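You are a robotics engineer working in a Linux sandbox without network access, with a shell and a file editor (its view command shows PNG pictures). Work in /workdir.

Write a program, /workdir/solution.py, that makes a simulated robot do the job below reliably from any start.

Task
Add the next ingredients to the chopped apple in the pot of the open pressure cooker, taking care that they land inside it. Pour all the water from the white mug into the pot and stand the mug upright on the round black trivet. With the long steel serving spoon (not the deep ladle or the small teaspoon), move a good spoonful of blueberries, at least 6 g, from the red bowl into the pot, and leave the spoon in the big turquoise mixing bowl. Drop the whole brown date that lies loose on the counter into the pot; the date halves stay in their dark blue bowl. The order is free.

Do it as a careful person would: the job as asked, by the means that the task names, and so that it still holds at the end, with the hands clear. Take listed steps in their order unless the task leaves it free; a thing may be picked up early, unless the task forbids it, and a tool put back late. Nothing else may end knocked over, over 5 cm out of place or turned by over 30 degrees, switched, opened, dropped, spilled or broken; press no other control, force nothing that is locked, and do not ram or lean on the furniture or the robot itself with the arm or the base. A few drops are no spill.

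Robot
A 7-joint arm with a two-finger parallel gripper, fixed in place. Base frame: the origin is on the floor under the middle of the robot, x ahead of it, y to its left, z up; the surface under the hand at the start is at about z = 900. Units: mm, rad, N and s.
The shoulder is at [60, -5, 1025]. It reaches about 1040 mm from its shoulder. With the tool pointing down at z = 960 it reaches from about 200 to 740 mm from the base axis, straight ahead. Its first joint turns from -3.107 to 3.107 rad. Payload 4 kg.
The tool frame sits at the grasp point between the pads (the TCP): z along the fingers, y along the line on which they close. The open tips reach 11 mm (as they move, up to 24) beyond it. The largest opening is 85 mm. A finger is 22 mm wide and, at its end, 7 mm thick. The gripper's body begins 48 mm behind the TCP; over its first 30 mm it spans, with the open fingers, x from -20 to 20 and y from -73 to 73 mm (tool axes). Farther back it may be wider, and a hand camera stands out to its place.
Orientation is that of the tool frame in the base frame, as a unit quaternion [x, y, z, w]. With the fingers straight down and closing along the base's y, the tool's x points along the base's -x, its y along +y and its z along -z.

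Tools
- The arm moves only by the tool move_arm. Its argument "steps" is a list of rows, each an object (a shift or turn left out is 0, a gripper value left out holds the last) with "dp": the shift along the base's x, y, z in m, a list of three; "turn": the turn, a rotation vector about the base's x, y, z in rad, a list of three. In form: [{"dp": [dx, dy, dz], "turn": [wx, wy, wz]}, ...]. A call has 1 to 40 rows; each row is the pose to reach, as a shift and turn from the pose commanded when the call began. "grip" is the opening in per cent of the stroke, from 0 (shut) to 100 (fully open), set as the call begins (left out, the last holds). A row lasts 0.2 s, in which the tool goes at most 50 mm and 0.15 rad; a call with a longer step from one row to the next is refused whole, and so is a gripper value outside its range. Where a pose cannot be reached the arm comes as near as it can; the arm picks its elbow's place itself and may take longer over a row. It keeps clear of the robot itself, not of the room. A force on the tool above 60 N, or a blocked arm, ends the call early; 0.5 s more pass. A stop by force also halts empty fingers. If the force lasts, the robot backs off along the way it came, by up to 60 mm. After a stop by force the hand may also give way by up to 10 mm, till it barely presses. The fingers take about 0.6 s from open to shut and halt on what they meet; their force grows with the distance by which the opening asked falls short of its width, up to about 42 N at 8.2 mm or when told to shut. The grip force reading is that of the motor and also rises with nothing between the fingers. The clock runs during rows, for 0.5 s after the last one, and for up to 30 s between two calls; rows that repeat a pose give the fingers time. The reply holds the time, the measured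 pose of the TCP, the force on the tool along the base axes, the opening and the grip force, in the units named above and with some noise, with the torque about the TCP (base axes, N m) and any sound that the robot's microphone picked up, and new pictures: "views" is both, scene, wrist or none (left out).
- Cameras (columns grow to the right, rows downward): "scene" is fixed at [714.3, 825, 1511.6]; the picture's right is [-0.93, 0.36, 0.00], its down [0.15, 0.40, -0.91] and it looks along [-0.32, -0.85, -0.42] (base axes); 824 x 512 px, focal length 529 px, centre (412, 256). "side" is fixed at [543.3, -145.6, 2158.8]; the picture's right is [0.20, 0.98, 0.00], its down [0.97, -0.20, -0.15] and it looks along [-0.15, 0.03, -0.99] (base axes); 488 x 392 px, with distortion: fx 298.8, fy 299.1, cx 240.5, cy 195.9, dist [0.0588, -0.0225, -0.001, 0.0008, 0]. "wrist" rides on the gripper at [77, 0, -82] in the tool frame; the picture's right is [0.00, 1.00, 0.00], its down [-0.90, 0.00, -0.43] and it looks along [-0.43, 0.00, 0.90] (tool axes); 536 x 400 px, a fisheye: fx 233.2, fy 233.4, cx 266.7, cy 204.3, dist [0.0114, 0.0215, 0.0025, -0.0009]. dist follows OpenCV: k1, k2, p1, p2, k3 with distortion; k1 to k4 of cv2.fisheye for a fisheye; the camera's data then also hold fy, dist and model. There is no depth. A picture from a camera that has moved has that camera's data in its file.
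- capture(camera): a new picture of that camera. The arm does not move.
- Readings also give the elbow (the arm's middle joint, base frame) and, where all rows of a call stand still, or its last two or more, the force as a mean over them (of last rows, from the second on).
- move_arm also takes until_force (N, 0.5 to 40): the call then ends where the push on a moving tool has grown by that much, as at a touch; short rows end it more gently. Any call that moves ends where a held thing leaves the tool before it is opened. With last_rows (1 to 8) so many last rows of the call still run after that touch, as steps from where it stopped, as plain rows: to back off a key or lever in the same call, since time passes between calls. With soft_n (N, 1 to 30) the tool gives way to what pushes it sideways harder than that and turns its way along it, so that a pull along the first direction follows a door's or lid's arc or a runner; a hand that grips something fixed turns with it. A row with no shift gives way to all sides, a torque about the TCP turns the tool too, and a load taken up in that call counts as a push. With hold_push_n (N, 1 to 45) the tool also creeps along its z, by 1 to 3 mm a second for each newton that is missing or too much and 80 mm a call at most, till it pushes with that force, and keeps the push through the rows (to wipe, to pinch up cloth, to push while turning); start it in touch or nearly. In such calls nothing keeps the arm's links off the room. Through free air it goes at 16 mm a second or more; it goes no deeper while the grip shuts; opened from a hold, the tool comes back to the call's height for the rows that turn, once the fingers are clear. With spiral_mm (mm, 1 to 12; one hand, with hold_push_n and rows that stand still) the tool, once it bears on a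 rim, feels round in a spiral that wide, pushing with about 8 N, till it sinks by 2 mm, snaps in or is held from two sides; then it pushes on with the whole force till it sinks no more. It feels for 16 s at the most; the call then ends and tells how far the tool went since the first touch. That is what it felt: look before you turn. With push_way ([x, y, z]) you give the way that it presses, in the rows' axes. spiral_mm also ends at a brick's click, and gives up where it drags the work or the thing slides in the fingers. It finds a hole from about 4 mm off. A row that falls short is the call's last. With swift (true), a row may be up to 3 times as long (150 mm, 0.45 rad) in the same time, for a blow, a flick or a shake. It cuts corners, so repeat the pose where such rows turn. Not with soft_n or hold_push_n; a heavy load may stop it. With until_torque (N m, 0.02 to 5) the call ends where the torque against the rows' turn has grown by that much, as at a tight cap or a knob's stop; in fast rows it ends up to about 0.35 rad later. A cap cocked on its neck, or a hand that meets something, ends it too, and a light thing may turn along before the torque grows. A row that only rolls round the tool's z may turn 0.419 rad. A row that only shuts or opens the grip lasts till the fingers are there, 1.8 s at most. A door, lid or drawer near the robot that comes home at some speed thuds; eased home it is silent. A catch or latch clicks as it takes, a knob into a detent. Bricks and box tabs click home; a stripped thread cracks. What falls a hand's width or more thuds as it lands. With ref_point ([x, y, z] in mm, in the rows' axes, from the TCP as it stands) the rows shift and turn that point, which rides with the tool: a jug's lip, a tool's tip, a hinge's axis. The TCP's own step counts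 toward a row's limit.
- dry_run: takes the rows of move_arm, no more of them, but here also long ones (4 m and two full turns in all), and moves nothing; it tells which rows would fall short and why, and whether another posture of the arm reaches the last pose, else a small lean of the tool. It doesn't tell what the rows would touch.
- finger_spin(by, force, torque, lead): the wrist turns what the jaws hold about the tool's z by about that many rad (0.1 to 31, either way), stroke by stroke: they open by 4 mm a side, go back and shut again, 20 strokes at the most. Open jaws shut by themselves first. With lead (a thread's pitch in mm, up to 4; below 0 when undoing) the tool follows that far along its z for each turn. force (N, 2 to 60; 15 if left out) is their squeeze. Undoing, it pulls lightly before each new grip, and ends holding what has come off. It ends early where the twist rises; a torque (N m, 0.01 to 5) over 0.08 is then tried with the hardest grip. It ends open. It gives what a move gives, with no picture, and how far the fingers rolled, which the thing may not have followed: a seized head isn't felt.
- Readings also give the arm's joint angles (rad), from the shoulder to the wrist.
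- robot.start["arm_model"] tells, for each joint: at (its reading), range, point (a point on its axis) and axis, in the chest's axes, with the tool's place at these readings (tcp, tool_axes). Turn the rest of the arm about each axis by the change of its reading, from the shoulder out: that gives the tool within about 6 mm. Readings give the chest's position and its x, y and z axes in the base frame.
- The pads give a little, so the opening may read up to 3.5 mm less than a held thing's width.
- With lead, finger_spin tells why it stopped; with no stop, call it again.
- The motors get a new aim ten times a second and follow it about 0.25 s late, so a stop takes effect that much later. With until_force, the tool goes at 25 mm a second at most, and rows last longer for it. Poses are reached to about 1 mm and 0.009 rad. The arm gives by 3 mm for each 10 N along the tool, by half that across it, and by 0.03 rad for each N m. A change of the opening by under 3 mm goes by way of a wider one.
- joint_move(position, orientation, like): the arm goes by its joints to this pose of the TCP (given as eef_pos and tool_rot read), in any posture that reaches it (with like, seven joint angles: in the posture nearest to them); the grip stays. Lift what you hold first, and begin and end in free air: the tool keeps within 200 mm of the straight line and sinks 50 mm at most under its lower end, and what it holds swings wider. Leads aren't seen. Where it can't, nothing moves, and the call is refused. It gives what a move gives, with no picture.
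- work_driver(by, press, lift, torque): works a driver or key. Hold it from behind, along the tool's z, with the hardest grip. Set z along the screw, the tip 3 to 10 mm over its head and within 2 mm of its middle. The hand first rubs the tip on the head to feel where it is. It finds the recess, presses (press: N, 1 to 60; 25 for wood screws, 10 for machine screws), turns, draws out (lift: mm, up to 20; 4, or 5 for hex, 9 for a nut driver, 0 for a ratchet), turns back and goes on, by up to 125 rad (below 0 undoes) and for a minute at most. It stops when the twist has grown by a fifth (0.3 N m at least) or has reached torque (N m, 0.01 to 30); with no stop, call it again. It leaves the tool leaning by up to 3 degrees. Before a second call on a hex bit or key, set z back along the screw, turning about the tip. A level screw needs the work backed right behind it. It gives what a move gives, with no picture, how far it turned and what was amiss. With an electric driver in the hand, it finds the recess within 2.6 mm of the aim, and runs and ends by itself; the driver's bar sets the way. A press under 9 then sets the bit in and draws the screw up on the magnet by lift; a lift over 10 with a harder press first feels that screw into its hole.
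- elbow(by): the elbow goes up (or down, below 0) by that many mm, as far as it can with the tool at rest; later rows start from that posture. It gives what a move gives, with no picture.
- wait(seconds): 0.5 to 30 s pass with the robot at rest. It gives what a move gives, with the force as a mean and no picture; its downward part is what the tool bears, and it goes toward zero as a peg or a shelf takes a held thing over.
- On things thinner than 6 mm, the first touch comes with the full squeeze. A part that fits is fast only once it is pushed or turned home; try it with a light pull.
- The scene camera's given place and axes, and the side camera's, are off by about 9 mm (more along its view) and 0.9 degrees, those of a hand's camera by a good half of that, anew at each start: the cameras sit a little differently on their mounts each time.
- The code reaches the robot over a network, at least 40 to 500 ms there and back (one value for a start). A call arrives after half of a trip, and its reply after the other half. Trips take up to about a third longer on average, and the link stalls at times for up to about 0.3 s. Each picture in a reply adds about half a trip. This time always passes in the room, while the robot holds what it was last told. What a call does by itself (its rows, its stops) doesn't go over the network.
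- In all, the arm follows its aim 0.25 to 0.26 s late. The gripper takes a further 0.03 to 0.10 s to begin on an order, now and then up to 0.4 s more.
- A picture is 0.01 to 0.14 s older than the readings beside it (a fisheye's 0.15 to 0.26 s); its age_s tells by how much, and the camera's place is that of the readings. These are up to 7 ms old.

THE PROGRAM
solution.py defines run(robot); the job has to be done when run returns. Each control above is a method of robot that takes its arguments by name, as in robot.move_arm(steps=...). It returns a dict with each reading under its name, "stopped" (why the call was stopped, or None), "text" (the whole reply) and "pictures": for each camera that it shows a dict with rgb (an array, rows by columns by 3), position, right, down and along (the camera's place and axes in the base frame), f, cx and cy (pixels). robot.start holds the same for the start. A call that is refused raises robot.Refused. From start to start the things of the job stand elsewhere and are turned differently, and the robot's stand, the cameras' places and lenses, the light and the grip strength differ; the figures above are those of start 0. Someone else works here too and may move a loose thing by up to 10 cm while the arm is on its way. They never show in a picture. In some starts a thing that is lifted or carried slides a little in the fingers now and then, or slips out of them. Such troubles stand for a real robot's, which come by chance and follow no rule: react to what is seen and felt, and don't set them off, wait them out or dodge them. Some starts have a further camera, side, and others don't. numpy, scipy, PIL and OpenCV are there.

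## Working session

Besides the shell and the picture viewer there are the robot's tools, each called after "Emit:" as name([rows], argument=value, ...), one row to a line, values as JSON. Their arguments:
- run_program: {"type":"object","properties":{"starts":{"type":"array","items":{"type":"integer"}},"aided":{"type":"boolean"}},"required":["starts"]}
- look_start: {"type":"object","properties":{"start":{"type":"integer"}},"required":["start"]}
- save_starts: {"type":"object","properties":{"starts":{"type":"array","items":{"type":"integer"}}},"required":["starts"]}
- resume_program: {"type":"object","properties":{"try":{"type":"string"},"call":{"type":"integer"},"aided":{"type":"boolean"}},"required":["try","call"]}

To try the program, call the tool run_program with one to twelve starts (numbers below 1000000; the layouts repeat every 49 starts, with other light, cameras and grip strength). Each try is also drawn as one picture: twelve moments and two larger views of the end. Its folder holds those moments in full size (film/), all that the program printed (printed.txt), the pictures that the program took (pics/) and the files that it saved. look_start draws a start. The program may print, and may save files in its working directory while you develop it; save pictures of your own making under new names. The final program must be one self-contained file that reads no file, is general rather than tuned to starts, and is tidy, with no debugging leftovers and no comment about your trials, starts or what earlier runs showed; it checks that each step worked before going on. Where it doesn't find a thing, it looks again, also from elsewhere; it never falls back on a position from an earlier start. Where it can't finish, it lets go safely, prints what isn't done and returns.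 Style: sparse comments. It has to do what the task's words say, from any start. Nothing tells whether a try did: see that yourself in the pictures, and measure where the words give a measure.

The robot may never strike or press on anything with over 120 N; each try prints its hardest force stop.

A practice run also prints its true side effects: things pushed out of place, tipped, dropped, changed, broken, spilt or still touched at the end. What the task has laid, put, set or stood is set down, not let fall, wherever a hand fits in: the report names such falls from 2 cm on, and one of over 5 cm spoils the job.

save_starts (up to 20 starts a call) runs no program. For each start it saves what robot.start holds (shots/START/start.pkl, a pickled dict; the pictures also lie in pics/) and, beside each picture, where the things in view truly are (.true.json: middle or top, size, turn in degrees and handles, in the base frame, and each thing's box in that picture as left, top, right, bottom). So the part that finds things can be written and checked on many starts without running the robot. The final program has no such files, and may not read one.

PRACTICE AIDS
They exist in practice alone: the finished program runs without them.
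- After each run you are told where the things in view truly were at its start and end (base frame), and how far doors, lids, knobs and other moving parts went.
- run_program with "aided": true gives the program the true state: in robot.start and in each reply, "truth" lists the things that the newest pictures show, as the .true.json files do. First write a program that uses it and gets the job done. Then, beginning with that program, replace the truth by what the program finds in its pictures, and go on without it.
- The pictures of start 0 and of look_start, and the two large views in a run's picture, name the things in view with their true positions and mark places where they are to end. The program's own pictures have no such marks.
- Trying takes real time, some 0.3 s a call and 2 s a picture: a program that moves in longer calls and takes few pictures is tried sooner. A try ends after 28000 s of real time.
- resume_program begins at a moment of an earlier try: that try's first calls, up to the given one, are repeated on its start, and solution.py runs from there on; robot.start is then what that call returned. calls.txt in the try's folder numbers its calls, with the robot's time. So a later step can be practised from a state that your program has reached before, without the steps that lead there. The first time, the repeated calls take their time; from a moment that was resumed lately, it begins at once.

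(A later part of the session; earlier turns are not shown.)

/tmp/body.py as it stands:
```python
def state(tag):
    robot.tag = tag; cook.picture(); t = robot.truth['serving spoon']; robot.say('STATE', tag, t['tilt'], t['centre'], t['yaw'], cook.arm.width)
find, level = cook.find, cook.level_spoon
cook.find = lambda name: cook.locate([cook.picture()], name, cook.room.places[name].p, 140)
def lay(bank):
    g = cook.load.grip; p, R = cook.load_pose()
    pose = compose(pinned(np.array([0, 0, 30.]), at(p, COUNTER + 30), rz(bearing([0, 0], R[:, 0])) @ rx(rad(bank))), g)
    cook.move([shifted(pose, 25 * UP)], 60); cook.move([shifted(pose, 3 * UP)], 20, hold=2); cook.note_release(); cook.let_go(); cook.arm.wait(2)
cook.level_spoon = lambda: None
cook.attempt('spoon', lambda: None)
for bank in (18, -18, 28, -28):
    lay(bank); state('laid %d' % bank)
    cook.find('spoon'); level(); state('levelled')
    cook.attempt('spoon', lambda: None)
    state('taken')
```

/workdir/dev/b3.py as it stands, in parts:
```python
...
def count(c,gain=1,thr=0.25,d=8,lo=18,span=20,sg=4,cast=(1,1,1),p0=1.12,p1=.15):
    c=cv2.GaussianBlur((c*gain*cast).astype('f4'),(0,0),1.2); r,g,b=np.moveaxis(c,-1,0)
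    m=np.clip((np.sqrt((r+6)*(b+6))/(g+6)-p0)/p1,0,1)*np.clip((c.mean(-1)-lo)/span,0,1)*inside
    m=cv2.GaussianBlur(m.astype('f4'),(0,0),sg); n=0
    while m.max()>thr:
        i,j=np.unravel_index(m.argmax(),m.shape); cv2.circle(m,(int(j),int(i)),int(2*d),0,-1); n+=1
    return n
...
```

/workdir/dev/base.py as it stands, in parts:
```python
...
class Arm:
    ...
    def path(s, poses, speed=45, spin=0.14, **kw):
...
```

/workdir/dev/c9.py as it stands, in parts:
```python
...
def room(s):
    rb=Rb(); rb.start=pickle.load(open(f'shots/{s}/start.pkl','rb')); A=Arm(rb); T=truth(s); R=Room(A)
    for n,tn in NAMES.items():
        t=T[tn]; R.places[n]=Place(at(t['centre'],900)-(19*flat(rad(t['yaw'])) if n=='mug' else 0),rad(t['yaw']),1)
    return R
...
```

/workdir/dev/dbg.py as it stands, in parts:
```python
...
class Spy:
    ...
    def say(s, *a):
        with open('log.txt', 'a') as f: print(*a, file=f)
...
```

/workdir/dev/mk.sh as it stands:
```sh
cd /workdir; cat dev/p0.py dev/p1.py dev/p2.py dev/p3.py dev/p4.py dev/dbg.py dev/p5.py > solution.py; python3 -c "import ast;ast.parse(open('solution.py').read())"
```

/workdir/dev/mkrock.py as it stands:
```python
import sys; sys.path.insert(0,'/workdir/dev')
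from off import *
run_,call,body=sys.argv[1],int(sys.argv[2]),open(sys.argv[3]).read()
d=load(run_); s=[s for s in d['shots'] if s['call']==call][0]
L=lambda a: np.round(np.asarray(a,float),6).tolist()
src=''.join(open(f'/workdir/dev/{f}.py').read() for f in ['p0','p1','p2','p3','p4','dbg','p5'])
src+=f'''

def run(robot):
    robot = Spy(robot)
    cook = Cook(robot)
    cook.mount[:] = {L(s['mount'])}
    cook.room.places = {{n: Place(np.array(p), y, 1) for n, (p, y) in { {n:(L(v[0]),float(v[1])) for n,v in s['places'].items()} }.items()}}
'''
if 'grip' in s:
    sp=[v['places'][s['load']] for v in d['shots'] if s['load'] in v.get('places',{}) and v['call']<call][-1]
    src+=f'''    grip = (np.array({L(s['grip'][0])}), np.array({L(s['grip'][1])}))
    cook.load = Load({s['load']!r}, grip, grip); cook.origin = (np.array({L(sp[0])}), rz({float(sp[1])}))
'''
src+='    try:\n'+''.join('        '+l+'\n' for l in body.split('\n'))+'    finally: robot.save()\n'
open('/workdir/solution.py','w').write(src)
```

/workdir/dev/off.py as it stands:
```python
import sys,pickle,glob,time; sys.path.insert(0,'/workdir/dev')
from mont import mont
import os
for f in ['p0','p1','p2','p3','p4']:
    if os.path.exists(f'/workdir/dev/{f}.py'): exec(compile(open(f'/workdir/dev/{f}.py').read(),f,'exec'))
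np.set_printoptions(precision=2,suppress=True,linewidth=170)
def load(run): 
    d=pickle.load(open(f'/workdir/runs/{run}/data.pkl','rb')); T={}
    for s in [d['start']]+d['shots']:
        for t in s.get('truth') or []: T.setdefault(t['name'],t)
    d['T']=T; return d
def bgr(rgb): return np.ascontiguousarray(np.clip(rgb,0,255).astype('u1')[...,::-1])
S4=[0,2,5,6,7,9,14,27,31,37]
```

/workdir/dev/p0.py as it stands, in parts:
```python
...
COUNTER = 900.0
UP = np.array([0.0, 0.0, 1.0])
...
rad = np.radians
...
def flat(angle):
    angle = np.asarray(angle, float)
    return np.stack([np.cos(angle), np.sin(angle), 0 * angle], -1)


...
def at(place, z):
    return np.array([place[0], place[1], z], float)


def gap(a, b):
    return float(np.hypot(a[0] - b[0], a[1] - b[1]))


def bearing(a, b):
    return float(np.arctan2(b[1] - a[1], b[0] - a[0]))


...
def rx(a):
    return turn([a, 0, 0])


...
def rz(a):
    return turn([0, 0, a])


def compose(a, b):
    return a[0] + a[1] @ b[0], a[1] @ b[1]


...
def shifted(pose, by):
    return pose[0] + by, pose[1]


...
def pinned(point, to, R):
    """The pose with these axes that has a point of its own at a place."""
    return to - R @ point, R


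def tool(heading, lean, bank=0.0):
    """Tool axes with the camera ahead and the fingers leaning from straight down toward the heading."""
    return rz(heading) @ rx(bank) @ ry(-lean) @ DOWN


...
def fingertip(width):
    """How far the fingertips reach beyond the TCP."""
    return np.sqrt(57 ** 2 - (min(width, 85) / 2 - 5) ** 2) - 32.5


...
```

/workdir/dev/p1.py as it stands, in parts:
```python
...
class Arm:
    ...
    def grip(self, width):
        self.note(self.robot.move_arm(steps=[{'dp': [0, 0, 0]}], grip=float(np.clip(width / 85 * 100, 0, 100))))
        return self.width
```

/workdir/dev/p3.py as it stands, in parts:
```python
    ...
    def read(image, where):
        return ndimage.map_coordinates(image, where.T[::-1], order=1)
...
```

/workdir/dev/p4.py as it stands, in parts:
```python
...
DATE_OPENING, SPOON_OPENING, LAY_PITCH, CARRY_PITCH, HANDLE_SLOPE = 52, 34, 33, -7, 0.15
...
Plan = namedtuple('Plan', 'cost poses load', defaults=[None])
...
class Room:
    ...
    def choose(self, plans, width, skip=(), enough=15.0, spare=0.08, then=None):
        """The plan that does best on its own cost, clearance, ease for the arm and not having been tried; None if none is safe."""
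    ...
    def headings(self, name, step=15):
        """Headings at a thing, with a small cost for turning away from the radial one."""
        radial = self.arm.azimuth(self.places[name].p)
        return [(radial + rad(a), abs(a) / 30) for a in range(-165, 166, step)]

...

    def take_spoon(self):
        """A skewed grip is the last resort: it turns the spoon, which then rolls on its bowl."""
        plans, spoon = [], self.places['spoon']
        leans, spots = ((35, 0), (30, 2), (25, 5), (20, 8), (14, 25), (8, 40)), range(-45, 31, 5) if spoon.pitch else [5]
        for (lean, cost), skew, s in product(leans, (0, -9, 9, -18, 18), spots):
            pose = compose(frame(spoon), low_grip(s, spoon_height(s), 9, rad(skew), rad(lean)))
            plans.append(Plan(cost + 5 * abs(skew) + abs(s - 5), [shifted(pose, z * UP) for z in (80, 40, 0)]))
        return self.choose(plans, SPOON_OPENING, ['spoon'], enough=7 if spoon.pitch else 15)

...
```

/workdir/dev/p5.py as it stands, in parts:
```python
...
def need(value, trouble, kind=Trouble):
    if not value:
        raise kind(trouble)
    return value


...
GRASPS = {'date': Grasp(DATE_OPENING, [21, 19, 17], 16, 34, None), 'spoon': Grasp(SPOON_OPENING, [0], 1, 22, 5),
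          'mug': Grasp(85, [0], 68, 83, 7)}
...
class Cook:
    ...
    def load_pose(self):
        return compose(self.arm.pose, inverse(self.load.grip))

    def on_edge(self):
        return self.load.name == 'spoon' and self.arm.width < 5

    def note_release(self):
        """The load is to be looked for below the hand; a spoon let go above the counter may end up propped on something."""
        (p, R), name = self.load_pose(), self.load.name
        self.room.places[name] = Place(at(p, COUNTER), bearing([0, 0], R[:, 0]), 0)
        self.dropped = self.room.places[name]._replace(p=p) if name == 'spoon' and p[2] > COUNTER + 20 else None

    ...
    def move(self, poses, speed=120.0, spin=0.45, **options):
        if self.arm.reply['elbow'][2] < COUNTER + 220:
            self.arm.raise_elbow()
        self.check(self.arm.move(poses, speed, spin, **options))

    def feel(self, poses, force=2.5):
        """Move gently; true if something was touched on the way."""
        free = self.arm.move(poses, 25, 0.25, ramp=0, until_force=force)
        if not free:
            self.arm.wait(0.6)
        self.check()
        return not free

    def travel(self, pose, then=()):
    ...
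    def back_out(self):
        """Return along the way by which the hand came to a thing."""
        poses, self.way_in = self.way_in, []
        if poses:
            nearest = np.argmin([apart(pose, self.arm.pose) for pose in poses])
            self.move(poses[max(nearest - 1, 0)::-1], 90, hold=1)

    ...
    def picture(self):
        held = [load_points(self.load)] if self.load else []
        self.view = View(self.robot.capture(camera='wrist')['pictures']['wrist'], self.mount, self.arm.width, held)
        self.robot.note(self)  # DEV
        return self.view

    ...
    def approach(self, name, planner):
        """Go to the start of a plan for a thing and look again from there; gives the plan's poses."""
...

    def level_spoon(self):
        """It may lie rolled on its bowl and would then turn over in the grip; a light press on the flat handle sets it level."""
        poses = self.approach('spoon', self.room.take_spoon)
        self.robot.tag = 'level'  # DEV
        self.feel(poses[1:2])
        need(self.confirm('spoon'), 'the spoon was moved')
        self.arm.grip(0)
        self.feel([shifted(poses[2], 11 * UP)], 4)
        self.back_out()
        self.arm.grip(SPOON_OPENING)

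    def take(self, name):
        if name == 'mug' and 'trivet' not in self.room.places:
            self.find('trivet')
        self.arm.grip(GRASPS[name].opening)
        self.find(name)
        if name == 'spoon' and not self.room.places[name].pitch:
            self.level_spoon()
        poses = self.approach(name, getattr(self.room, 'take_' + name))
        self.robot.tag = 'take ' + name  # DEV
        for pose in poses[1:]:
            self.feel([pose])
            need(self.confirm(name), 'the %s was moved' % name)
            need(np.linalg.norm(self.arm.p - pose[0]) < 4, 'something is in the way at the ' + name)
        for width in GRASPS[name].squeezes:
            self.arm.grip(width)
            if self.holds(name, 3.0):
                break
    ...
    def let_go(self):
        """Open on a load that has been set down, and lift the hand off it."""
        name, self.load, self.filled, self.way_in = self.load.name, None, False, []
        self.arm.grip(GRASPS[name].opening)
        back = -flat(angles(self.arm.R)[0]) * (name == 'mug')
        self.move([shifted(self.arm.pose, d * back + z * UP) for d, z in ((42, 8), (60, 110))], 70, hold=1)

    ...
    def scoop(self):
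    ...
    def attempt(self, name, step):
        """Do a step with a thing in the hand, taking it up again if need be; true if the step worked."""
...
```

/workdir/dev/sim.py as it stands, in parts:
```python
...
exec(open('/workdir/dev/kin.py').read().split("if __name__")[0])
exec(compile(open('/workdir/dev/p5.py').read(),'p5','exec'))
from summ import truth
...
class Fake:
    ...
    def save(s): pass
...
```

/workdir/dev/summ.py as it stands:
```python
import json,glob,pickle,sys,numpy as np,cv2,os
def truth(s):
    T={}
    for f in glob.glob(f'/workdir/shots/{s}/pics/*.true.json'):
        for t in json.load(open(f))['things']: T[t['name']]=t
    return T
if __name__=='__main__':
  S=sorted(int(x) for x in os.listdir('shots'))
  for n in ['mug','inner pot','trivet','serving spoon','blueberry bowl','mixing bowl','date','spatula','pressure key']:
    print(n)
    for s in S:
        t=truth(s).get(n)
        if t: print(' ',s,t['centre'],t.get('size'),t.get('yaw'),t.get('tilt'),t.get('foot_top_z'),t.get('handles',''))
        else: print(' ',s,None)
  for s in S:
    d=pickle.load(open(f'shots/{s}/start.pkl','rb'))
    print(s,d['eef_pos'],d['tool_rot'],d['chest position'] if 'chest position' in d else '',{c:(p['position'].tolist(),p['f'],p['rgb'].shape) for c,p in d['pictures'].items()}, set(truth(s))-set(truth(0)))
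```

Emit:
resume_program(try="030_start80", call=108, aided=true)

```text
start 80: the program crashed; ended at 296 s after 68 calls; force stops 0; side effects: none; picture: runs/033_start80/film.png
truly, at the start (base frame, mm): mug middle [291.0, -444.0, 947.0], turned -86.0 degrees; inner pot middle [782.0, -100.0, 1056.0], turned -57.0 degrees; trivet middle [390.0, 20.0, 909.0], turned -90.0 degrees; serving spoon middle [323.0, -190.0, 911.0], turned 177.0 degrees; blueberry bowl middle [480.0, 240.0, 928.0], turned -90.0 degrees; mixing bowl middle [280.0, 190.0, 943.0], turned -90.0 degrees; date middle [346.0, -261.0, 910.0], turned -151.0 degrees; pressure key middle [659.0, -136.0, 1053.0], slid to -0.0 (shut 0.0, open 2.0); steam key middle [659.0, -136.0, 1032.0], slid to -0.0 (shut 0.0, open 2.0); stop key middle [659.0, -136.0, 1004.0], slid to -0.0 (shut 0.0, open 2.0); apple piece middle [715.0, -76.0, 1047.0], turned -58.0 degrees; spatula middle [567.0, 15.0, 927.0], turned 64.0 degrees; apple piece middle [717.0, -128.0, 1040.0], turned 76.0 degrees; simmer key middle [701.0, -199.0, 1053.0], slid to -0.0 (shut 0.0, open 2.0); minutes dial middle [669.0, -175.0, 976.0], turned to 0.0 degrees (shut 0.0, open 270.0); apple piece middle [735.0, -126.0, 1057.0], turned 129.0 degrees
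truly, at the end (base frame, mm): mug middle [291.0, -444.0, 947.0], turned -86.0 degrees; inner pot middle [782.0, -100.0, 1056.0], turned -57.0 degrees; trivet middle [390.0, 20.0, 909.0], turned -90.0 degrees; serving spoon middle [347.0, -194.0, 911.0], turned -174.0 degrees; blueberry bowl middle [480.0, 240.0, 928.0], turned -90.0 degrees; mixing bowl middle [280.0, 190.0, 943.0], turned -90.0 degrees; date middle [808.0, -97.0, 1056.0], turned -26.0 degrees; minutes dial middle [669.0, -175.0, 976.0], turned to 0.0 degrees (shut 0.0, open 270.0); spatula middle [567.0, 15.0, 927.0], turned 64.0 degrees; apple piece middle [717.0, -128.0, 1040.0], turned 76.0 degrees; apple piece middle [715.0, -75.0, 1047.0], turned -58.0 degrees; apple piece middle [735.0, -126.0, 1057.0], turned 129.0 degrees; dial middle [550.0, -520.0, 948.0], turned to 0.0 degrees (shut 0.0, open 355.0); kitchen timer middle [550.0, -520.0, 917.0], turned -80.0 degrees; apple piece middle [746.0, -149.0, 1041.0], turned 93.0 degrees; apple piece middle [751.0, -93.0, 1055.0], turned -113.0 degrees
truly, parts that move: pressure key slides from 0 (shut) to 2 (open) mm: -0 at the start, -0 to -0 on the way, -0 at the end; steam key slides from 0 (shut) to 2 (open) mm: -0 at the start, -0 to -0 on the way, -0 at the end; stop key slides from 0 (shut) to 2 (open) mm: -0 at the start, -0 to -0 on the way, -0 at the end; simmer key slides from 0 (shut) to 2 (open) mm: -0 at the start, -0 to -0 on the way, -0 at the end; minutes dial turns from 0 (shut) to 270 (open) degrees: 0 at the start, 0 to 0 on the way, 0 at the end; dial turns from 0 (shut) to 355 (open) degrees: 0 at the start, 0 to 0 on the way, 0 at the end
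Trouble: the spoon sat badly between the pads
Trouble: the spoon sat badly between the pads
Traceback (most recent call last):
  File "solution.py", line 1407, in run
    cook.attempt('spoon', lambda: None)
    ~~~~~~~~~~~~^^^^^^^^^^^^^^^^^^^^^^^
  File "solution.py", line 1354, in attempt
    self.take(name)
    ~~~~~~~~~^^^^^^
  File "solution.py", line 1175, in take
    self.find(name)
    ~~~~~~~~~^^^^^^
  File "solution.py", line 1397, in <lambda>
    cook.find = lambda name: cook.locate([cook.picture()], name, cook.room.places[name].p, 140)
                                                                 ~~~~~~~~~~~~~~~~^^^^^^
KeyError: 'spoon'
```

```bash
cd /workdir; grep -h "STATE\|TROUBLE\|HELD\|SEEN near\|stopped" runs/033_start80/log.txt | cut -c1-150
```

```text
SEEN near spoon spoon [ 348.2 -184.2  900. ] yaw 178 score 0.70 err [ 0.2 -0.2] dyaw 0
HELD take spoon spoon score 0.58 slide 0.0  | [ 0. -1. -0.] dtilt 3 | [ 0. -1. -0.] dtilt 3
STATE laid 18 14 [347.0, -196.0, 911.0] 178.0 34.1
SEEN near spoon spoon [ 345.3 -197.4  900. ] yaw 179 score 0.50 err [-1.7 -1.4] dyaw 1
  #26 move t243 p[348.3, -197.3, 944.0] h179 l35 b-0 F[0.1, -0.6, 1.6] M[0.03, -0.04, -0.04] w0.0 f20.4 q[-0.4, 0.6, 0.0, 1.5, 0.2, 1.6, -2.8] stopped
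STATE levelled 14 [347.0, -196.0, 911.0] 178.0 34.0
SEEN near spoon spoon [ 345.4 -197.1  900. ] yaw 179 score 0.52 err [-1.6 -1.1] dyaw 1
HELD take spoon spoon score 0.58 slide 8.4  | [2. 1. 0.] dtilt 14 | [ 1.  0. -0.] dtilt 1
  #43 move t264 p[347.7, -192.1, 931.2] h-154 l36 b14 F[0.9, -0.6, 5.7] M[-0.06, 0.08, 0.0] w2.4 f20.7 q[-0.1, 0.5, 0.0, 1.8, 0.5, 1.3, -2.9] stopped 
TROUBLE the spoon sat badly between the pads
SEEN near spoon spoon [ 345.7 -193.5  900. ] yaw 186 score 0.53 err [-1.3  0.5] dyaw -0
HELD take spoon spoon score 0.63 slide 8.0  | [ 2. -1. -1.] dtilt 15 | [ 1. -1. -0.] dtilt 3
  #62 move t289 p[349.1, -196.3, 928.2] h-176 l36 b-12 F[0.0, -0.1, 0.0] M[0.01, 0.0, -0.03] w9.6 f26.3 q[-0.5, 0.7, -0.0, 1.5, 0.2, 1.6, -2.6] stoppe
TROUBLE the spoon sat badly between the pads
```

```bash
cd /workdir; python3 - <<'E'
import sys; sys.path.insert(0,'/workdir/dev')
from summ import truth
print([truth(s).get('serving spoon',{}).get('tilt') for s in range(39)])
s=open('dev/p5.py').read()
def rep(a,b):
    global s
    assert s.count(a)==1,(a,s.count(a)); s=s.replace(a,b)
old=s[s.index("    def level_spoon(self):"):s.index("        self.robot.tag = 'take ' + name")]
rep(old,'''    def level_spoon(self):
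        """It may lie rolled on its bowl, and would then turn over in the grip. Pressing its handle's flat end sets it level."""
        plan = self.room.press_spoon()
        if plan:
            self.robot.tag = 'level'  # DEV
            self.arm.grip(0)
            self.travel(plan.poses[0])
            self.way_in = plan.poses
            self.feel(plan.poses[1:], 5)
            self.back_out()

    def take(self, name):
        if name == 'mug' and 'trivet' not in self.room.places:
            self.find('trivet')
        self.find(name)
        found = self.room.places[name]
        if name == 'spoon' and not found.pitch:
            self.level_spoon()
        self.arm.grip(GRASPS[name].opening)
        poses = self.approach(name, getattr(self.room, 'take_' + name))
        need(name != 'spoon' or gap(found.p, self.room.places[name].p) < 15, 'the spoon was moved')
''')
rep("""        self.find(name)
        found =""","""        self.arm.grip(GRASPS[name].opening)
        self.find(name)
        found =""")
rep("""            self.level_spoon()
        self.arm.grip(GRASPS[name].opening)
""","""            self.level_spoon()
""")
rep("""            self.feel(plan.poses[1:], 5)
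            self.back_out()
""","""            self.feel(plan.poses[1:], 5)
            self.back_out()
            self.arm.grip(SPOON_OPENING)
""")
open('dev/p5.py','w').write(s)
s=open('dev/p4.py').read()
rep('''    def take_spoon(self):
''','''    def press_spoon(self):
        spoon, plans = self.places['spoon'], []
        for (heading, cost), lean in product(self.headings('spoon'), (0, 20)):
            pose = pinned(np.array([-11 * (lean > 0), 0, fingertip(0)]), spoon.p - 112 * flat(spoon.yaw), tool(heading, rad(lean)))
            plans.append(Plan(cost + lean / 10, [shifted(pose, z * UP) for z in (60, 0)]))
        return self.choose(plans, 0, ['spoon'])

    def take_spoon(self):
''')
open('dev/p4.py','w').write(s)
E
sed -i "s/^cook.find = .*//; s/^find, level = .*/level = cook.level_spoon/" /tmp/body.py; sed -i "s/level(); state('levelled')/level(); cook.find('spoon'); state('levelled')/" /tmp/body.py;  python3 dev/mkrock.py 030_start80 108 /tmp/body.py
```

```text
[0, 0, 0, 0, 0, 0, 0, 0, 0, 0, 0, 0, 0, 0, 0, 0, 0, 0, 0, 0, 0, 0, 0, 0, 0, 0, 0, 0, 0, 0, 0, 0, 0, 0, 0, 0, 0, 0, 0]
```

Emit:
resume_program(try="030_start80", call=108, aided=true)

```text
start 80: the program crashed; ended at 388 s after 108 calls; force stops 0; side effects: serving spoon is still touched; picture: runs/034_start80/film.png
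truly, at the start (base frame, mm): mug middle [291.0, -444.0, 947.0], turned -86.0 degrees; inner pot middle [782.0, -100.0, 1056.0], turned -57.0 degrees; trivet middle [390.0, 20.0, 909.0], turned -90.0 degrees; serving spoon middle [323.0, -190.0, 911.0], turned 177.0 degrees; blueberry bowl middle [480.0, 240.0, 928.0], turned -90.0 degrees; mixing bowl middle [280.0, 190.0, 943.0], turned -90.0 degrees; date middle [346.0, -261.0, 910.0], turned -151.0 degrees; pressure key middle [659.0, -136.0, 1053.0], slid to -0.0 (shut 0.0, open 2.0); steam key middle [659.0, -136.0, 1032.0], slid to -0.0 (shut 0.0, open 2.0); stop key middle [659.0, -136.0, 1004.0], slid to -0.0 (shut 0.0, open 2.0); apple piece middle [715.0, -76.0, 1047.0], turned -58.0 degrees; spatula middle [567.0, 15.0, 927.0], turned 64.0 degrees; apple piece middle [717.0, -128.0, 1040.0], turned 76.0 degrees; simmer key middle [701.0, -199.0, 1053.0], slid to -0.0 (shut 0.0, open 2.0); minutes dial middle [669.0, -175.0, 976.0], turned to 0.0 degrees (shut 0.0, open 270.0); apple piece middle [735.0, -126.0, 1057.0], turned 129.0 degrees
truly, at the end (base frame, mm): mug middle [291.0, -444.0, 947.0], turned -86.0 degrees; inner pot middle [782.0, -100.0, 1056.0], turned -57.0 degrees; trivet middle [390.0, 20.0, 909.0], turned -90.0 degrees; serving spoon middle [357.0, -183.0, 911.0], turned -176.0 degrees; blueberry bowl middle [480.0, 240.0, 928.0], turned -90.0 degrees; mixing bowl middle [280.0, 190.0, 943.0], turned -90.0 degrees; date middle [808.0, -97.0, 1056.0], turned -26.0 degrees; spatula middle [567.0, 15.0, 927.0], turned 64.0 degrees; minutes dial middle [669.0, -175.0, 976.0], turned to 0.0 degrees (shut 0.0, open 270.0); dial middle [550.0, -520.0, 948.0], turned to 0.0 degrees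 (shut 0.0, open 355.0); apple piece middle [717.0, -128.0, 1040.0], turned 76.0 degrees; kitchen timer middle [550.0, -520.0, 917.0], turned -80.0 degrees; apple piece middle [715.0, -75.0, 1047.0], turned -58.0 degrees; apple piece middle [735.0, -126.0, 1057.0], turned 129.0 degrees; apple piece middle [746.0, -149.0, 1041.0], turned 93.0 degrees; apple piece middle [741.0, -55.0, 1031.0], turned -137.0 degrees
truly, parts that move: pressure key slides from 0 (shut) to 2 (open) mm: -0 at the start, -0 to -0 on the way, -0 at the end; steam key slides from 0 (shut) to 2 (open) mm: -0 at the start, -0 to -0 on the way, -0 at the end; stop key slides from 0 (shut) to 2 (open) mm: -0 at the start, -0 to -0 on the way, -0 at the end; simmer key slides from 0 (shut) to 2 (open) mm: -0 at the start, -0 to -0 on the way, -0 at the end; minutes dial turns from 0 (shut) to 270 (open) degrees: 0 at the start, 0 to 0 on the way, 0 at the end; dial turns from 0 (shut) to 355 (open) degrees: 0 at the start, 0 to 0 on the way, 0 at the end; start key slides from 0 (shut) to 2 (open) mm: -0 at the start, -0 to -0 on the way, -0 at the end; warm key slides from 0 (shut) to 2 (open) mm: -0 at the start, -0 to -0 on the way, -0 at the end
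Trouble: the spoon slipped out
Traceback (most recent call last):
  File "solution.py", line 1415, in run
    lay(bank); state('laid %d' % bank)
    ~~~^^^^^^
  File "solution.py", line 1411, in lay
    cook.move([shifted(pose, 25 * UP)], 60); cook.move([shifted(pose, 3 * UP)], 20, hold=2); cook.note_release(); cook.let_go(); cook.arm.wait(2)
                                             ~~~~~~~~~^^^^^^^^^^^^^^^^^^^^^^^^^^^^^^^^^^^^^
  File "solution.py", line 1020, in move
    self.check(self.arm.move(poses, speed, spin, **options))
    ~~~~~~~~~~^^^^^^^^^^^^^^^^^^^^^^^^^^^^^^^^^^^^^^^^^^^^^^
  File "solution.py", line 1014, in check
    raise Trouble('the %s slipped out%s' % (name, ' and may have spilt' if spilt else ''))
<run_path>.Trouble: the spoon slipped out
```

```bash
cd /workdir; grep -h "STATE\|TROUBLE\|HELD\|SEEN near\|stopped" runs/034_start80/log.txt | cut -c1-130
```

```text
SEEN near spoon spoon [ 348.8 -184.3  900. ] yaw 178 score 0.71 err [ 0.8 -0.3] dyaw 0
  #26 move t253 p[352.9, -184.7, 968.6] h178 l35 b0 F[-0.6, 0.2, -0.3] M[0.01, 0.03, -0.02] w0.0 f21.1 q[-0.4, 0.6, 0.1, 1.5, 0.2,
TROUBLE the spoon slipped out
SEEN near spoon spoon [ 353.3 -190.4  900. ] yaw 180 score 0.53 err [-1.7 -0.4] dyaw 1
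HELD take spoon spoon score 0.62 slide 1.5  | [2. 1. 0.] dtilt 10 | [1. 1. 0.] dtilt 9
STATE laid 18 0 [356.0, -194.0, 911.0] 179.0 33.8
  #76 move t347 p[467.1, -196.6, 927.0] h-33 l-0 b0 F[-0.4, 0.3, 1.3] M[0.02, 0.01, -0.06] w0.0 f20.7 q[-0.4, 0.5, 0.0, 1.7, -0.0,
STATE levelled 3 [356.0, -194.0, 911.0] 179.0 33.7
SEEN near spoon spoon [ 355.9 -194.2  900. ] yaw 180 score 0.67 err [-0.1 -0.2] dyaw 1
HELD take spoon spoon score 0.56 slide 0.0  | [ 0. -0. -0.] dtilt 3 | [ 0. -0. -0.] dtilt 3
STATE taken 3 [356.0, -194.0, 951.0] 179.0 10.5
  #102 move t386 p[360.3, -195.7, 941.1] h180 l34 b-18 F[0.1, -0.5, 2.6] M[0.0, 0.01, -0.01] w0.0 f21.3 q[-0.5, 0.7, -0.0, 1.4, 0.
```

```bash
cd /workdir; cut -c1-230 runs/034_start80/log.txt | sed -E 's/ M\[[^]]*\]//; s/ q\[[^]]*\]//' | grep -v "join\|dry\|REFUSED" | sed -n '1,18p;26,80p' | cut -c1-170
```

```text
  #1 move t207 p[352.1, -184.5, 1009.2] h177 l35 b-0 F[-0.2, 0.3, -0.6] w34.0 f0.1 
  #2 move t208 p[352.5, -184.8, 1035.2] h177 l35 b-0 F[-1.0, -0.7, -0.1] w34.0 f0.0 
  #6 move t217 p[271.0, -207.8, 1117.3] h-53 l22 b0 F[0.3, 0.3, 0.0] w34.0 f0.1 
  #8 move t220 p[248.6, -209.0, 1142.1] h-14 l18 b0 F[0.3, 0.9, 0.0] w34.0 f0.1 
  #10 move t226 p[232.1, -210.1, 1158.5] h12 l15 b0 F[0.4, -0.1, 0.3] w34.0 f0.1 
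SEEN find spoon spoon [ 347.8 -184.7  900. ] yaw 178 score 0.76 err [-0.2 -0.7] dyaw -0
  #13 move t230 p[263.0, -208.6, 1125.5] h-40 l20 b0 F[0.7, 0.3, -0.1] w34.0 f0.0 
  #15 move t232 p[278.5, -206.7, 1109.0] h-65 l23 b-0 F[0.1, -0.6, 0.0] w34.0 f0.0 
  #19 move t244 p[351.1, -184.6, 1009.1] h178 l35 b-0 F[-0.1, -0.1, -0.1] w34.0 f0.0 
SEEN near spoon spoon [ 348.8 -184.3  900. ] yaw 178 score 0.71 err [ 0.8 -0.3] dyaw 0
  #21 move t247 p[351.6, -184.2, 969.4] h178 l35 b-0 F[0.0, -0.1, 0.3] w34.0 f0.1 
SEEN take spoon spoon [ 347.9 -183.7  900. ] yaw 178 score 0.70 err [-0.1  0.3] dyaw 0
  #23 move t249 p[352.5, -184.3, 927.8] h178 l35 b-0 F[0.2, -0.2, -0.3] w34.0 f0.0 
SEEN take spoon spoon [ 347.9 -183.6  900. ] yaw 178 score 0.68 err [-0.1  0.4] dyaw 0
  #25 move t251 p[352.5, -184.5, 928.0] h178 l35 b0 F[0.0, -0.7, 0.2] w10.4 f25.7 
  #26 move t253 p[352.9, -184.7, 968.6] h178 l35 b0 F[-0.6, 0.2, -0.3] w0.0 f21.1 stopped in row 7: the held thing left the tool; the commanded pose is now the measured o
  #27 wait t255 p[352.9, -184.7, 968.6] h178 l35 b0 F[-0.2, 0.2, 0.2] w0.0 f20.8 
TROUBLE the spoon slipped out
  #43 move t283 p[315.3, -162.9, 1109.8] h-33 l15 b0 F[0.3, -0.4, 0.1] w34.1 f0.1 
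PROPPED Place(p=array([ 349.15110393, -184.68935874,  940.60021813]), yaw=3.109268366521717, score=0, pitch=0.0) None {'name': 'serving spoon', 'centre': [355.0, -190.0, 
  #45 move t289 p[315.5, -163.0, 1265.0] h-32 l15 b0 F[-0.3, -0.4, 0.0] w34.1 f0.0 
  #48 move t296 p[323.3, -69.9, 1158.6] h-78 l15 b-0 F[0.1, 0.4, 0.8] w34.1 f0.1 
SEEN find spoon spoon [ 353.9 -190.8  900. ] yaw 180 score 0.66 err [-1.1 -0.8] dyaw 1
  #52 move t304 p[356.1, -191.0, 1010.0] h180 l35 b0 F[-0.4, -0.3, -0.2] w34.1 f0.1 
SEEN near spoon spoon [ 353.3 -190.4  900. ] yaw 180 score 0.53 err [-1.7 -0.4] dyaw 1
  #54 move t307 p[357.3, -190.9, 968.5] h-180 l35 b-0 F[-1.2, 0.1, -0.3] w34.1 f0.1 
SEEN take spoon spoon [ 353.5 -191.1  900. ] yaw 180 score 0.52 err [-1.5 -1.1] dyaw 1
  #56 move t310 p[356.4, -189.3, 929.2] h-179 l35 b-0 F[0.9, -0.6, 0.1] w34.1 f0.0 
SEEN take spoon spoon [ 352.8 -190.3  900. ] yaw 180 score 0.48 err [-2.2 -0.3] dyaw 1
  #58 move t311 p[356.4, -189.3, 929.5] h-179 l35 b-0 F[-0.3, -0.5, 0.1] w10.1 f25.5 
  #59 move t313 p[356.2, -188.7, 969.4] h-179 l35 b-0 F[-1.2, 0.1, -0.4] w10.1 f25.9 
HELD take spoon spoon score 0.62 slide 1.5  | [2. 1. 0.] dtilt 10 | [1. 1. 0.] dtilt 9
  #61 move t316 p[356.5, -190.0, 953.9] h-179 l35 b18 F[0.4, 0.2, -0.8] w10.1 f25.2 
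  #62 move t318 p[355.9, -187.9, 933.0] h-179 l35 b18 F[0.3, -0.6, -1.5] w10.1 f26.1 
  #63 move t319 p[355.9, -187.9, 933.1] h-179 l35 b18 F[0.0, -0.9, 0.1] w33.8 f0.1 
  #64 move t322 p[355.2, -187.0, 1042.7] h-179 l35 b18 F[0.2, -0.6, 0.6] w33.8 f0.1 
  #65 wait t325 p[355.3, -187.0, 1042.5] h-179 l35 b18 F[0.5, -0.6, 0.4] w33.8 f0.0 
STATE laid 18 0 [356.0, -194.0, 911.0] 179.0 33.8
  #67 move t327 p[355.9, -188.3, 1112.2] h-179 l35 b18 F[0.3, -0.3, 0.6] w33.8 f0.0 
  #70 move t334 p[329.8, -80.4, 1158.5] h-79 l15 b0 F[0.4, 0.0, 0.5] w33.8 f0.0 
SEEN find spoon spoon [ 354.8 -195.1  900. ] yaw 179 score 0.69 err [-1.2 -1.1] dyaw 0
  #72 move t337 p[329.8, -80.4, 1158.5] h-79 l15 b0 F[-0.2, 1.0, 0.1] w0.0 f21.3 
  #75 move t344 p[466.6, -195.0, 985.0] h-33 l-0 b0 F[-0.1, 0.0, -0.5] w0.0 f21.2 
  #76 move t347 p[467.1, -196.6, 927.0] h-33 l-0 b0 F[-0.4, 0.3, 1.3] w0.0 f20.7 stopped in row 13: the force on the tool changed by as much as was asked; the commanded 
  #77 wait t349 p[467.1, -196.6, 927.1] h-33 l0 b0 F[-0.5, -0.9, 0.7] w0.0 f21.3 
  #78 move t351 p[467.6, -196.6, 983.6] h-34 l0 b-0 F[-0.3, -0.4, 0.8] w0.0 f21.2 
  #79 move t352 p[467.6, -196.6, 983.5] h-34 l0 b-0 F[0.1, -0.2, -0.5] w33.7 f0.1 
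  #80 move t354 p[466.9, -196.9, 1033.9] h-34 l0 b-0 F[0.1, 0.0, -0.1] w33.7 f0.0 
  #83 move t360 p[330.5, -77.9, 1157.7] h-79 l15 b-1 F[1.0, -0.1, 0.6] w33.7 f0.1 
SEEN find spoon spoon [ 354.7 -194.5  900. ] yaw 179 score 0.69 err [-1.3 -0.5] dyaw 0
STATE levelled 3 [356.0, -194.0, 911.0] 179.0 33.7
  #86 move t362 p[330.5, -77.9, 1157.8] h-79 l15 b-1 F[-0.6, -0.6, 0.4] w33.7 f0.0 
  #87 move t364 p[331.1, -77.0, 1159.0] h-78 l15 b0 F[0.3, -0.2, 0.0] w33.7 f0.0 
SEEN find spoon spoon [ 354.7 -194.7  900. ] yaw 179 score 0.66 err [-1.3 -0.7] dyaw 0
  #91 move t372 p[357.0, -195.5, 1009.6] h179 l35 b-0 F[0.9, -0.3, 0.0] w33.7 f0.0 
SEEN near spoon spoon [ 355.9 -194.2  900. ] yaw 180 score 0.67 err [-0.1 -0.2] dyaw 1
  #93 move t375 p[358.9, -194.1, 968.9] h179 l35 b-0 F[-0.6, 0.8, 0.4] w33.7 f0.1 
SEEN take spoon spoon [ 355.3 -193.9  900. ] yaw 180 score 0.72 err [-0.7  0.1] dyaw 1
  #95 move t378 p[359.8, -193.7, 927.7] h180 l35 b0 F[0.4, 0.5, -0.1] w33.7 f0.0 
SEEN take spoon spoon [ 355.1 -193.6  900. ] yaw 180 score 0.74 err [-0.9  0.4] dyaw 1
  #97 move t379 p[359.9, -193.7, 928.0] h180 l35 b0 F[0.6, -0.1, 0.0] w10.5 f25.5 
  #98 move t381 p[359.8, -193.7, 968.3] h180 l35 b0 F[0.3, -0.1, -1.2] w10.5 f26.3 
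HELD take spoon spoon score 0.56 slide 0.0  | [ 0. -0. -0.] dtilt 3 | [ 0. -0. -0.] dtilt 3
STATE taken 3 [356.0, -194.0, 951.0] 179.0 10.5
  #101 move t384 p[360.8, -194.1, 952.6] h180 l35 b-18 F[0.0, 0.2, -0.5] w10.5 f25.9 
  #102 move t386 p[360.3, -195.7, 941.1] h180 l34 b-18 F[0.1, -0.5, 2.6] w0.0 f21.3 stopped in row 10: the held thing left the tool; the commanded pose is now the measure
  #103 wait t388 p[360.3, -195.7, 941.1] h180 l34 b-18 F[0.6, -0.9, 1.5] w0.0 f20.9 
```

```bash
cd /workdir; python3 - <<'E'
import pickle
d=pickle.load(open('/workdir/runs/030_start49/data.pkl','rb')); print([(s['call'],s['tag']) for s in d['shots'] if 'spoon' in s['tag']])
E
cat > /tmp/body.py <<'E'
def state(tag):
    cook.picture(); t = robot.truth['serving spoon']; robot.say('STATE', tag, t['tilt'], t['centre'], t['yaw'], cook.arm.width)
level = cook.level_spoon
def wrapped():
    state('before'); level(); state('after')
cook.level_spoon = wrapped
def lay(bank):
    g = cook.load.grip; p, R = cook.load_pose()
    pose = compose(pinned(np.array([0, 0, 30.]), at(p, COUNTER + 30), rz(bearing([0, 0], R[:, 0])) @ rx(rad(bank))), g)
    cook.move([shifted(pose, 25 * UP)], 60); cook.move([shifted(pose, 4 * UP)], 20, hold=2); cook.note_release(); cook.let_go()
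for bank in (18, -18, 26, -26, 14, -14, 0):
    cook.attempt('spoon', lambda: (state('taken'), lay(bank)))
    robot.save()
E
```

```text
[(62, 'find spoon'), (66, 'near spoon'), (68, 'take spoon'), (70, 'take spoon'), (73, 'take spoon')]
```

```bash
cd /workdir; python3 dev/mkrock.py 030_start49 62 /tmp/body.py
```

```text
(no output)
```

Emit:
resume_program(try="030_start49", call=62, aided=true)

```text
start 49: the program ran to its end; ended at 588 s after 245 calls; force stops 0; side effects: none; picture: runs/035_start49/film.png
truly, at the start (base frame, mm): mug middle [292.0, -472.0, 947.0], turned -175.0 degrees; inner pot middle [782.0, -150.0, 1056.0], turned -57.0 degrees; trivet middle [390.0, -30.0, 909.0], turned -90.0 degrees; serving spoon middle [270.0, -250.0, 911.0], turned -90.0 degrees; blueberry bowl middle [493.0, 284.0, 928.0], turned -93.0 degrees; mixing bowl middle [280.0, 140.0, 943.0], turned -90.0 degrees; date middle [344.0, -203.0, 910.0], turned 154.0 degrees; pressure key middle [659.0, -186.0, 1053.0], slid to -0.0 (shut 0.0, open 2.0); steam key middle [659.0, -186.0, 1032.0], slid to -0.0 (shut 0.0, open 2.0); stop key middle [659.0, -186.0, 1004.0], slid to -0.0 (shut 0.0, open 2.0); spatula middle [567.0, -35.0, 927.0], turned 64.0 degrees; apple piece middle [715.0, -126.0, 1047.0], turned -58.0 degrees; apple piece middle [735.0, -176.0, 1057.0], turned 129.0 degrees; minutes dial middle [669.0, -225.0, 976.0], turned to 0.0 degrees (shut 0.0, open 270.0); simmer key middle [701.0, -249.0, 1053.0], slid to -0.0 (shut 0.0, open 2.0); apple piece middle [741.0, -105.0, 1031.0], turned -137.0 degrees
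truly, at the end (base frame, mm): mug middle [292.0, -472.0, 947.0], turned -175.0 degrees; inner pot middle [782.0, -150.0, 1056.0], turned -57.0 degrees; trivet middle [390.0, -30.0, 909.0], turned -90.0 degrees; serving spoon middle [267.0, -246.0, 911.0], turned -88.0 degrees; blueberry bowl middle [493.0, 284.0, 928.0], turned -93.0 degrees; mixing bowl middle [280.0, 140.0, 943.0], turned -90.0 degrees; date middle [819.0, -153.0, 1061.0], turned -14.0 degrees; spatula middle [567.0, -35.0, 927.0], turned 64.0 degrees; minutes dial middle [669.0, -225.0, 976.0], turned to 0.0 degrees (shut 0.0, open 270.0); dial middle [550.0, -570.0, 948.0], turned to 0.0 degrees (shut 0.0, open 355.0); kitchen timer middle [550.0, -570.0, 917.0], turned -80.0 degrees
truly, parts that move: pressure key slides from 0 (shut) to 2 (open) mm: -0 at the start, -0 to -0 on the way, -0 at the end; steam key slides from 0 (shut) to 2 (open) mm: -0 at the start, -0 to -0 on the way, -0 at the end; stop key slides from 0 (shut) to 2 (open) mm: -0 at the start, -0 to -0 on the way, -0 at the end; minutes dial turns from 0 (shut) to 270 (open) degrees: 0 at the start, 0 to 0 on the way, 0 at the end; simmer key slides from 0 (shut) to 2 (open) mm: -0 at the start, -0 to -0 on the way, -0 at the end; warm key slides from 0 (shut) to 2 (open) mm: -0 at the start, -0 to -0 on the way, -0 at the end; start key slides from 0 (shut) to 2 (open) mm: -0 at the start, -0 to -0 on the way, -0 at the end; dial turns from 0 (shut) to 355 (open) degrees: 0 at the start, 0 to 0 on the way, 0 at the end
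Trouble: the arm was stopped
Trouble: the arm was stopped
Trouble: the arm was stopped
Trouble: the spoon slipped out
```

```bash
cd /workdir; grep -h "STATE\|TROUBLE\|stopped\|hardest" runs/035_start49/log.txt | cut -c1-100
```

```text
STATE before 0 [270.0, -250.0, 911.0] -90.0 34.2
  #8 move t154 p[269.7, -138.8, 926.8] h-50 l0 b-0 F[-1.3, -0.6, 0.9] M[-0.03, 0.0, -0.01] w0.1 f31.
STATE after 0 [270.0, -250.0, 911.0] -90.0 34.0
STATE taken 1 [270.0, -249.0, 950.0] -90.0 9.9
STATE before 17 [277.0, -248.0, 911.0] -90.0 33.4
STATE after 0 [280.0, -248.0, 911.0] -90.0 34.3
STATE taken 4 [279.0, -249.0, 951.0] -89.0 10.4
STATE before 14 [273.0, -248.0, 911.0] -89.0 33.4
  #66 move t268 p[268.0, -136.6, 927.0] h-50 l-0 b-0 F[-0.5, 0.1, 0.9] M[0.0, 0.02, -0.03] w0.2 f31.
STATE after 0 [270.0, -248.0, 911.0] -89.0 34.1
STATE taken 4 [269.0, -248.0, 950.0] -89.0 10.5
TROUBLE the arm was stopped
STATE taken 29 [279.0, -249.0, 940.0] -89.0 10.5
TROUBLE the arm was stopped
STATE taken 29 [279.0, -249.0, 940.0] -89.0 10.5
TROUBLE the arm was stopped
STATE taken 29 [279.0, -249.0, 940.0] -89.0 10.5
STATE before 17 [267.0, -249.0, 911.0] -89.0 33.9
  #108 move t342 p[266.5, -136.8, 927.1] h-50 l-0 b0 F[0.0, 0.7, 0.4] M[0.0, -0.02, -0.02] w0.1 f32.
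STATE after 0 [270.0, -249.0, 911.0] -89.0 34.0
STATE taken 1 [270.0, -250.0, 949.0] -89.0 10.6
STATE before 17 [274.0, -250.0, 911.0] -89.0 33.8
  #142 move t408 p[273.4, -138.3, 926.8] h-50 l0 b-0 F[0.7, -1.9, 0.8] M[-0.02, 0.0, 0.0] w0.0 f32.6
STATE after 0 [277.0, -250.0, 911.0] -89.0 34.2
STATE taken 2 [277.0, -251.0, 950.0] -88.0 9.9
STATE before 3 [270.0, -250.0, 911.0] -88.0 33.7
  #172 move t464 p[265.4, -139.0, 927.0] h-50 l0 b-0 F[-0.6, 0.8, 1.4] M[0.03, -0.01, 0.01] w0.0 f31
STATE after 0 [270.0, -250.0, 911.0] -88.0 33.8
  #186 move t488 p[269.4, -251.1, 970.2] h-87 l25 b-0 F[0.5, -0.7, 0.0] M[0.01, -0.02, -0.01] w0.2 f
TROUBLE the spoon slipped out
STATE before 3 [270.0, -247.0, 911.0] -88.0 34.0
  #218 move t553 p[265.7, -135.8, 926.9] h-50 l-0 b-0 F[0.2, 1.0, 0.7] M[0.0, -0.02, -0.01] w0.0 f31
STATE after 0 [270.0, -247.0, 911.0] -88.0 34.1
STATE taken 2 [268.0, -246.0, 951.0] -88.0 10.1
```

```bash
cd /workdir
cat > /tmp/body.py <<'E'
def state(tag):
    cook.picture(); t = robot.truth['serving spoon']; robot.say('STATE', tag, t['tilt'], t['centre'], t['yaw'], cook.arm.width)
level, check = cook.level_spoon, cook.check_grip
def wrapped():
    state('before'); level(); state('after')
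def lay(bank):
    g = cook.load.grip; p, R = cook.load_pose()
    pose = compose(pinned(np.array([0, 0, 30.]), at(p, COUNTER + 30), rz(bearing([0, 0], R[:, 0])) @ rx(rad(bank))), g)
    cook.move([shifted(pose, 25 * UP)], 60); cook.move([shifted(pose, 4 * UP)], 20, hold=2); cook.note_release(); cook.let_go()
def flipped():
    cook.load = cook.load._replace(grip=cook.load.first)
    for i in range(6):
        if not cook.on_edge():
            cook.move([shifted(cook.arm.pose, 60 * UP), cook.arm.pose], 220)
    state('carried')
    cook.approach('red bowl', lambda: cook.room.scoop(cook.load)); state('at bowl')
    if not cook.on_edge(): cook.move(cook.way_in[1:4], 80); cook.feel(cook.way_in[4:5]); cook.move(cook.way_in[5:7], 45, 0.4); cook.back_out(); state('dipped'); cook.approach('red bowl', lambda: cook.room.scoop(cook.load))
cook.level_spoon = lambda: None
cook.attempt('spoon', lambda: lay(18))
cook.check_grip = lambda sag=20: None
cook.attempt('spoon', flipped)
cook.level_spoon, cook.check_grip = wrapped, check
print(cook.attempt('spoon', cook.spoon_berries), cook.attempt('spoon', cook.lay_spoon))
E
python3 dev/mkrock.py 030_start49 62 /tmp/body.py
```

```text
(no output)
```

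Emit:
resume_program(try="030_start49", call=62, aided=true)

```text
start 49: the program ran to its end; ended at 634 s after 238 calls; force stops 0; side effects: none; picture: runs/036_start49/film.png
truly, at the start (base frame, mm): mug middle [292.0, -472.0, 947.0], turned -175.0 degrees; inner pot middle [782.0, -150.0, 1056.0], turned -57.0 degrees; trivet middle [390.0, -30.0, 909.0], turned -90.0 degrees; serving spoon middle [270.0, -250.0, 911.0], turned -90.0 degrees; blueberry bowl middle [493.0, 284.0, 928.0], turned -93.0 degrees; mixing bowl middle [280.0, 140.0, 943.0], turned -90.0 degrees; date middle [344.0, -203.0, 910.0], turned 154.0 degrees; pressure key middle [659.0, -186.0, 1053.0], slid to -0.0 (shut 0.0, open 2.0); steam key middle [659.0, -186.0, 1032.0], slid to -0.0 (shut 0.0, open 2.0); stop key middle [659.0, -186.0, 1004.0], slid to -0.0 (shut 0.0, open 2.0); spatula middle [567.0, -35.0, 927.0], turned 64.0 degrees; apple piece middle [715.0, -126.0, 1047.0], turned -58.0 degrees; apple piece middle [735.0, -176.0, 1057.0], turned 129.0 degrees; minutes dial middle [669.0, -225.0, 976.0], turned to 0.0 degrees (shut 0.0, open 270.0); simmer key middle [701.0, -249.0, 1053.0], slid to -0.0 (shut 0.0, open 2.0); apple piece middle [741.0, -105.0, 1031.0], turned -137.0 degrees
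truly, at the end (base frame, mm): mug middle [292.0, -472.0, 947.0], turned -175.0 degrees; inner pot middle [782.0, -150.0, 1056.0], turned -57.0 degrees; trivet middle [390.0, -30.0, 909.0], turned -90.0 degrees; serving spoon middle [219.0, 172.0, 970.0], turned -27.0 degrees; blueberry bowl middle [493.0, 284.0, 928.0], turned -93.0 degrees; mixing bowl middle [280.0, 140.0, 943.0], turned -90.0 degrees; date middle [819.0, -153.0, 1061.0], turned -15.0 degrees; spatula middle [567.0, -35.0, 927.0], turned 64.0 degrees
truly, parts that move: pressure key slides from 0 (shut) to 2 (open) mm: -0 at the start, -0 to -0 on the way, -0 at the end; steam key slides from 0 (shut) to 2 (open) mm: -0 at the start, -0 to -0 on the way, -0 at the end; stop key slides from 0 (shut) to 2 (open) mm: -0 at the start, -0 to -0 on the way, -0 at the end; minutes dial turns from 0 (shut) to 270 (open) degrees: 0 at the start, 0 to 0 on the way, 0 at the end; simmer key slides from 0 (shut) to 2 (open) mm: -0 at the start, -0 to -0 on the way, -0 at the end; warm key slides from 0 (shut) to 2 (open) mm: -0 at the start, -0 to -0 on the way, -0 at the end; start key slides from 0 (shut) to 2 (open) mm: -0 at the start, -0 to -0 on the way, -0 at the end; dial turns from 0 (shut) to 355 (open) degrees: 0 at the start, 0 to 0 on the way, 0 at the end
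Trouble: the spoon slipped out
Trouble: too few berries are in the pot
Trouble: the spoon slipped out
True True
```

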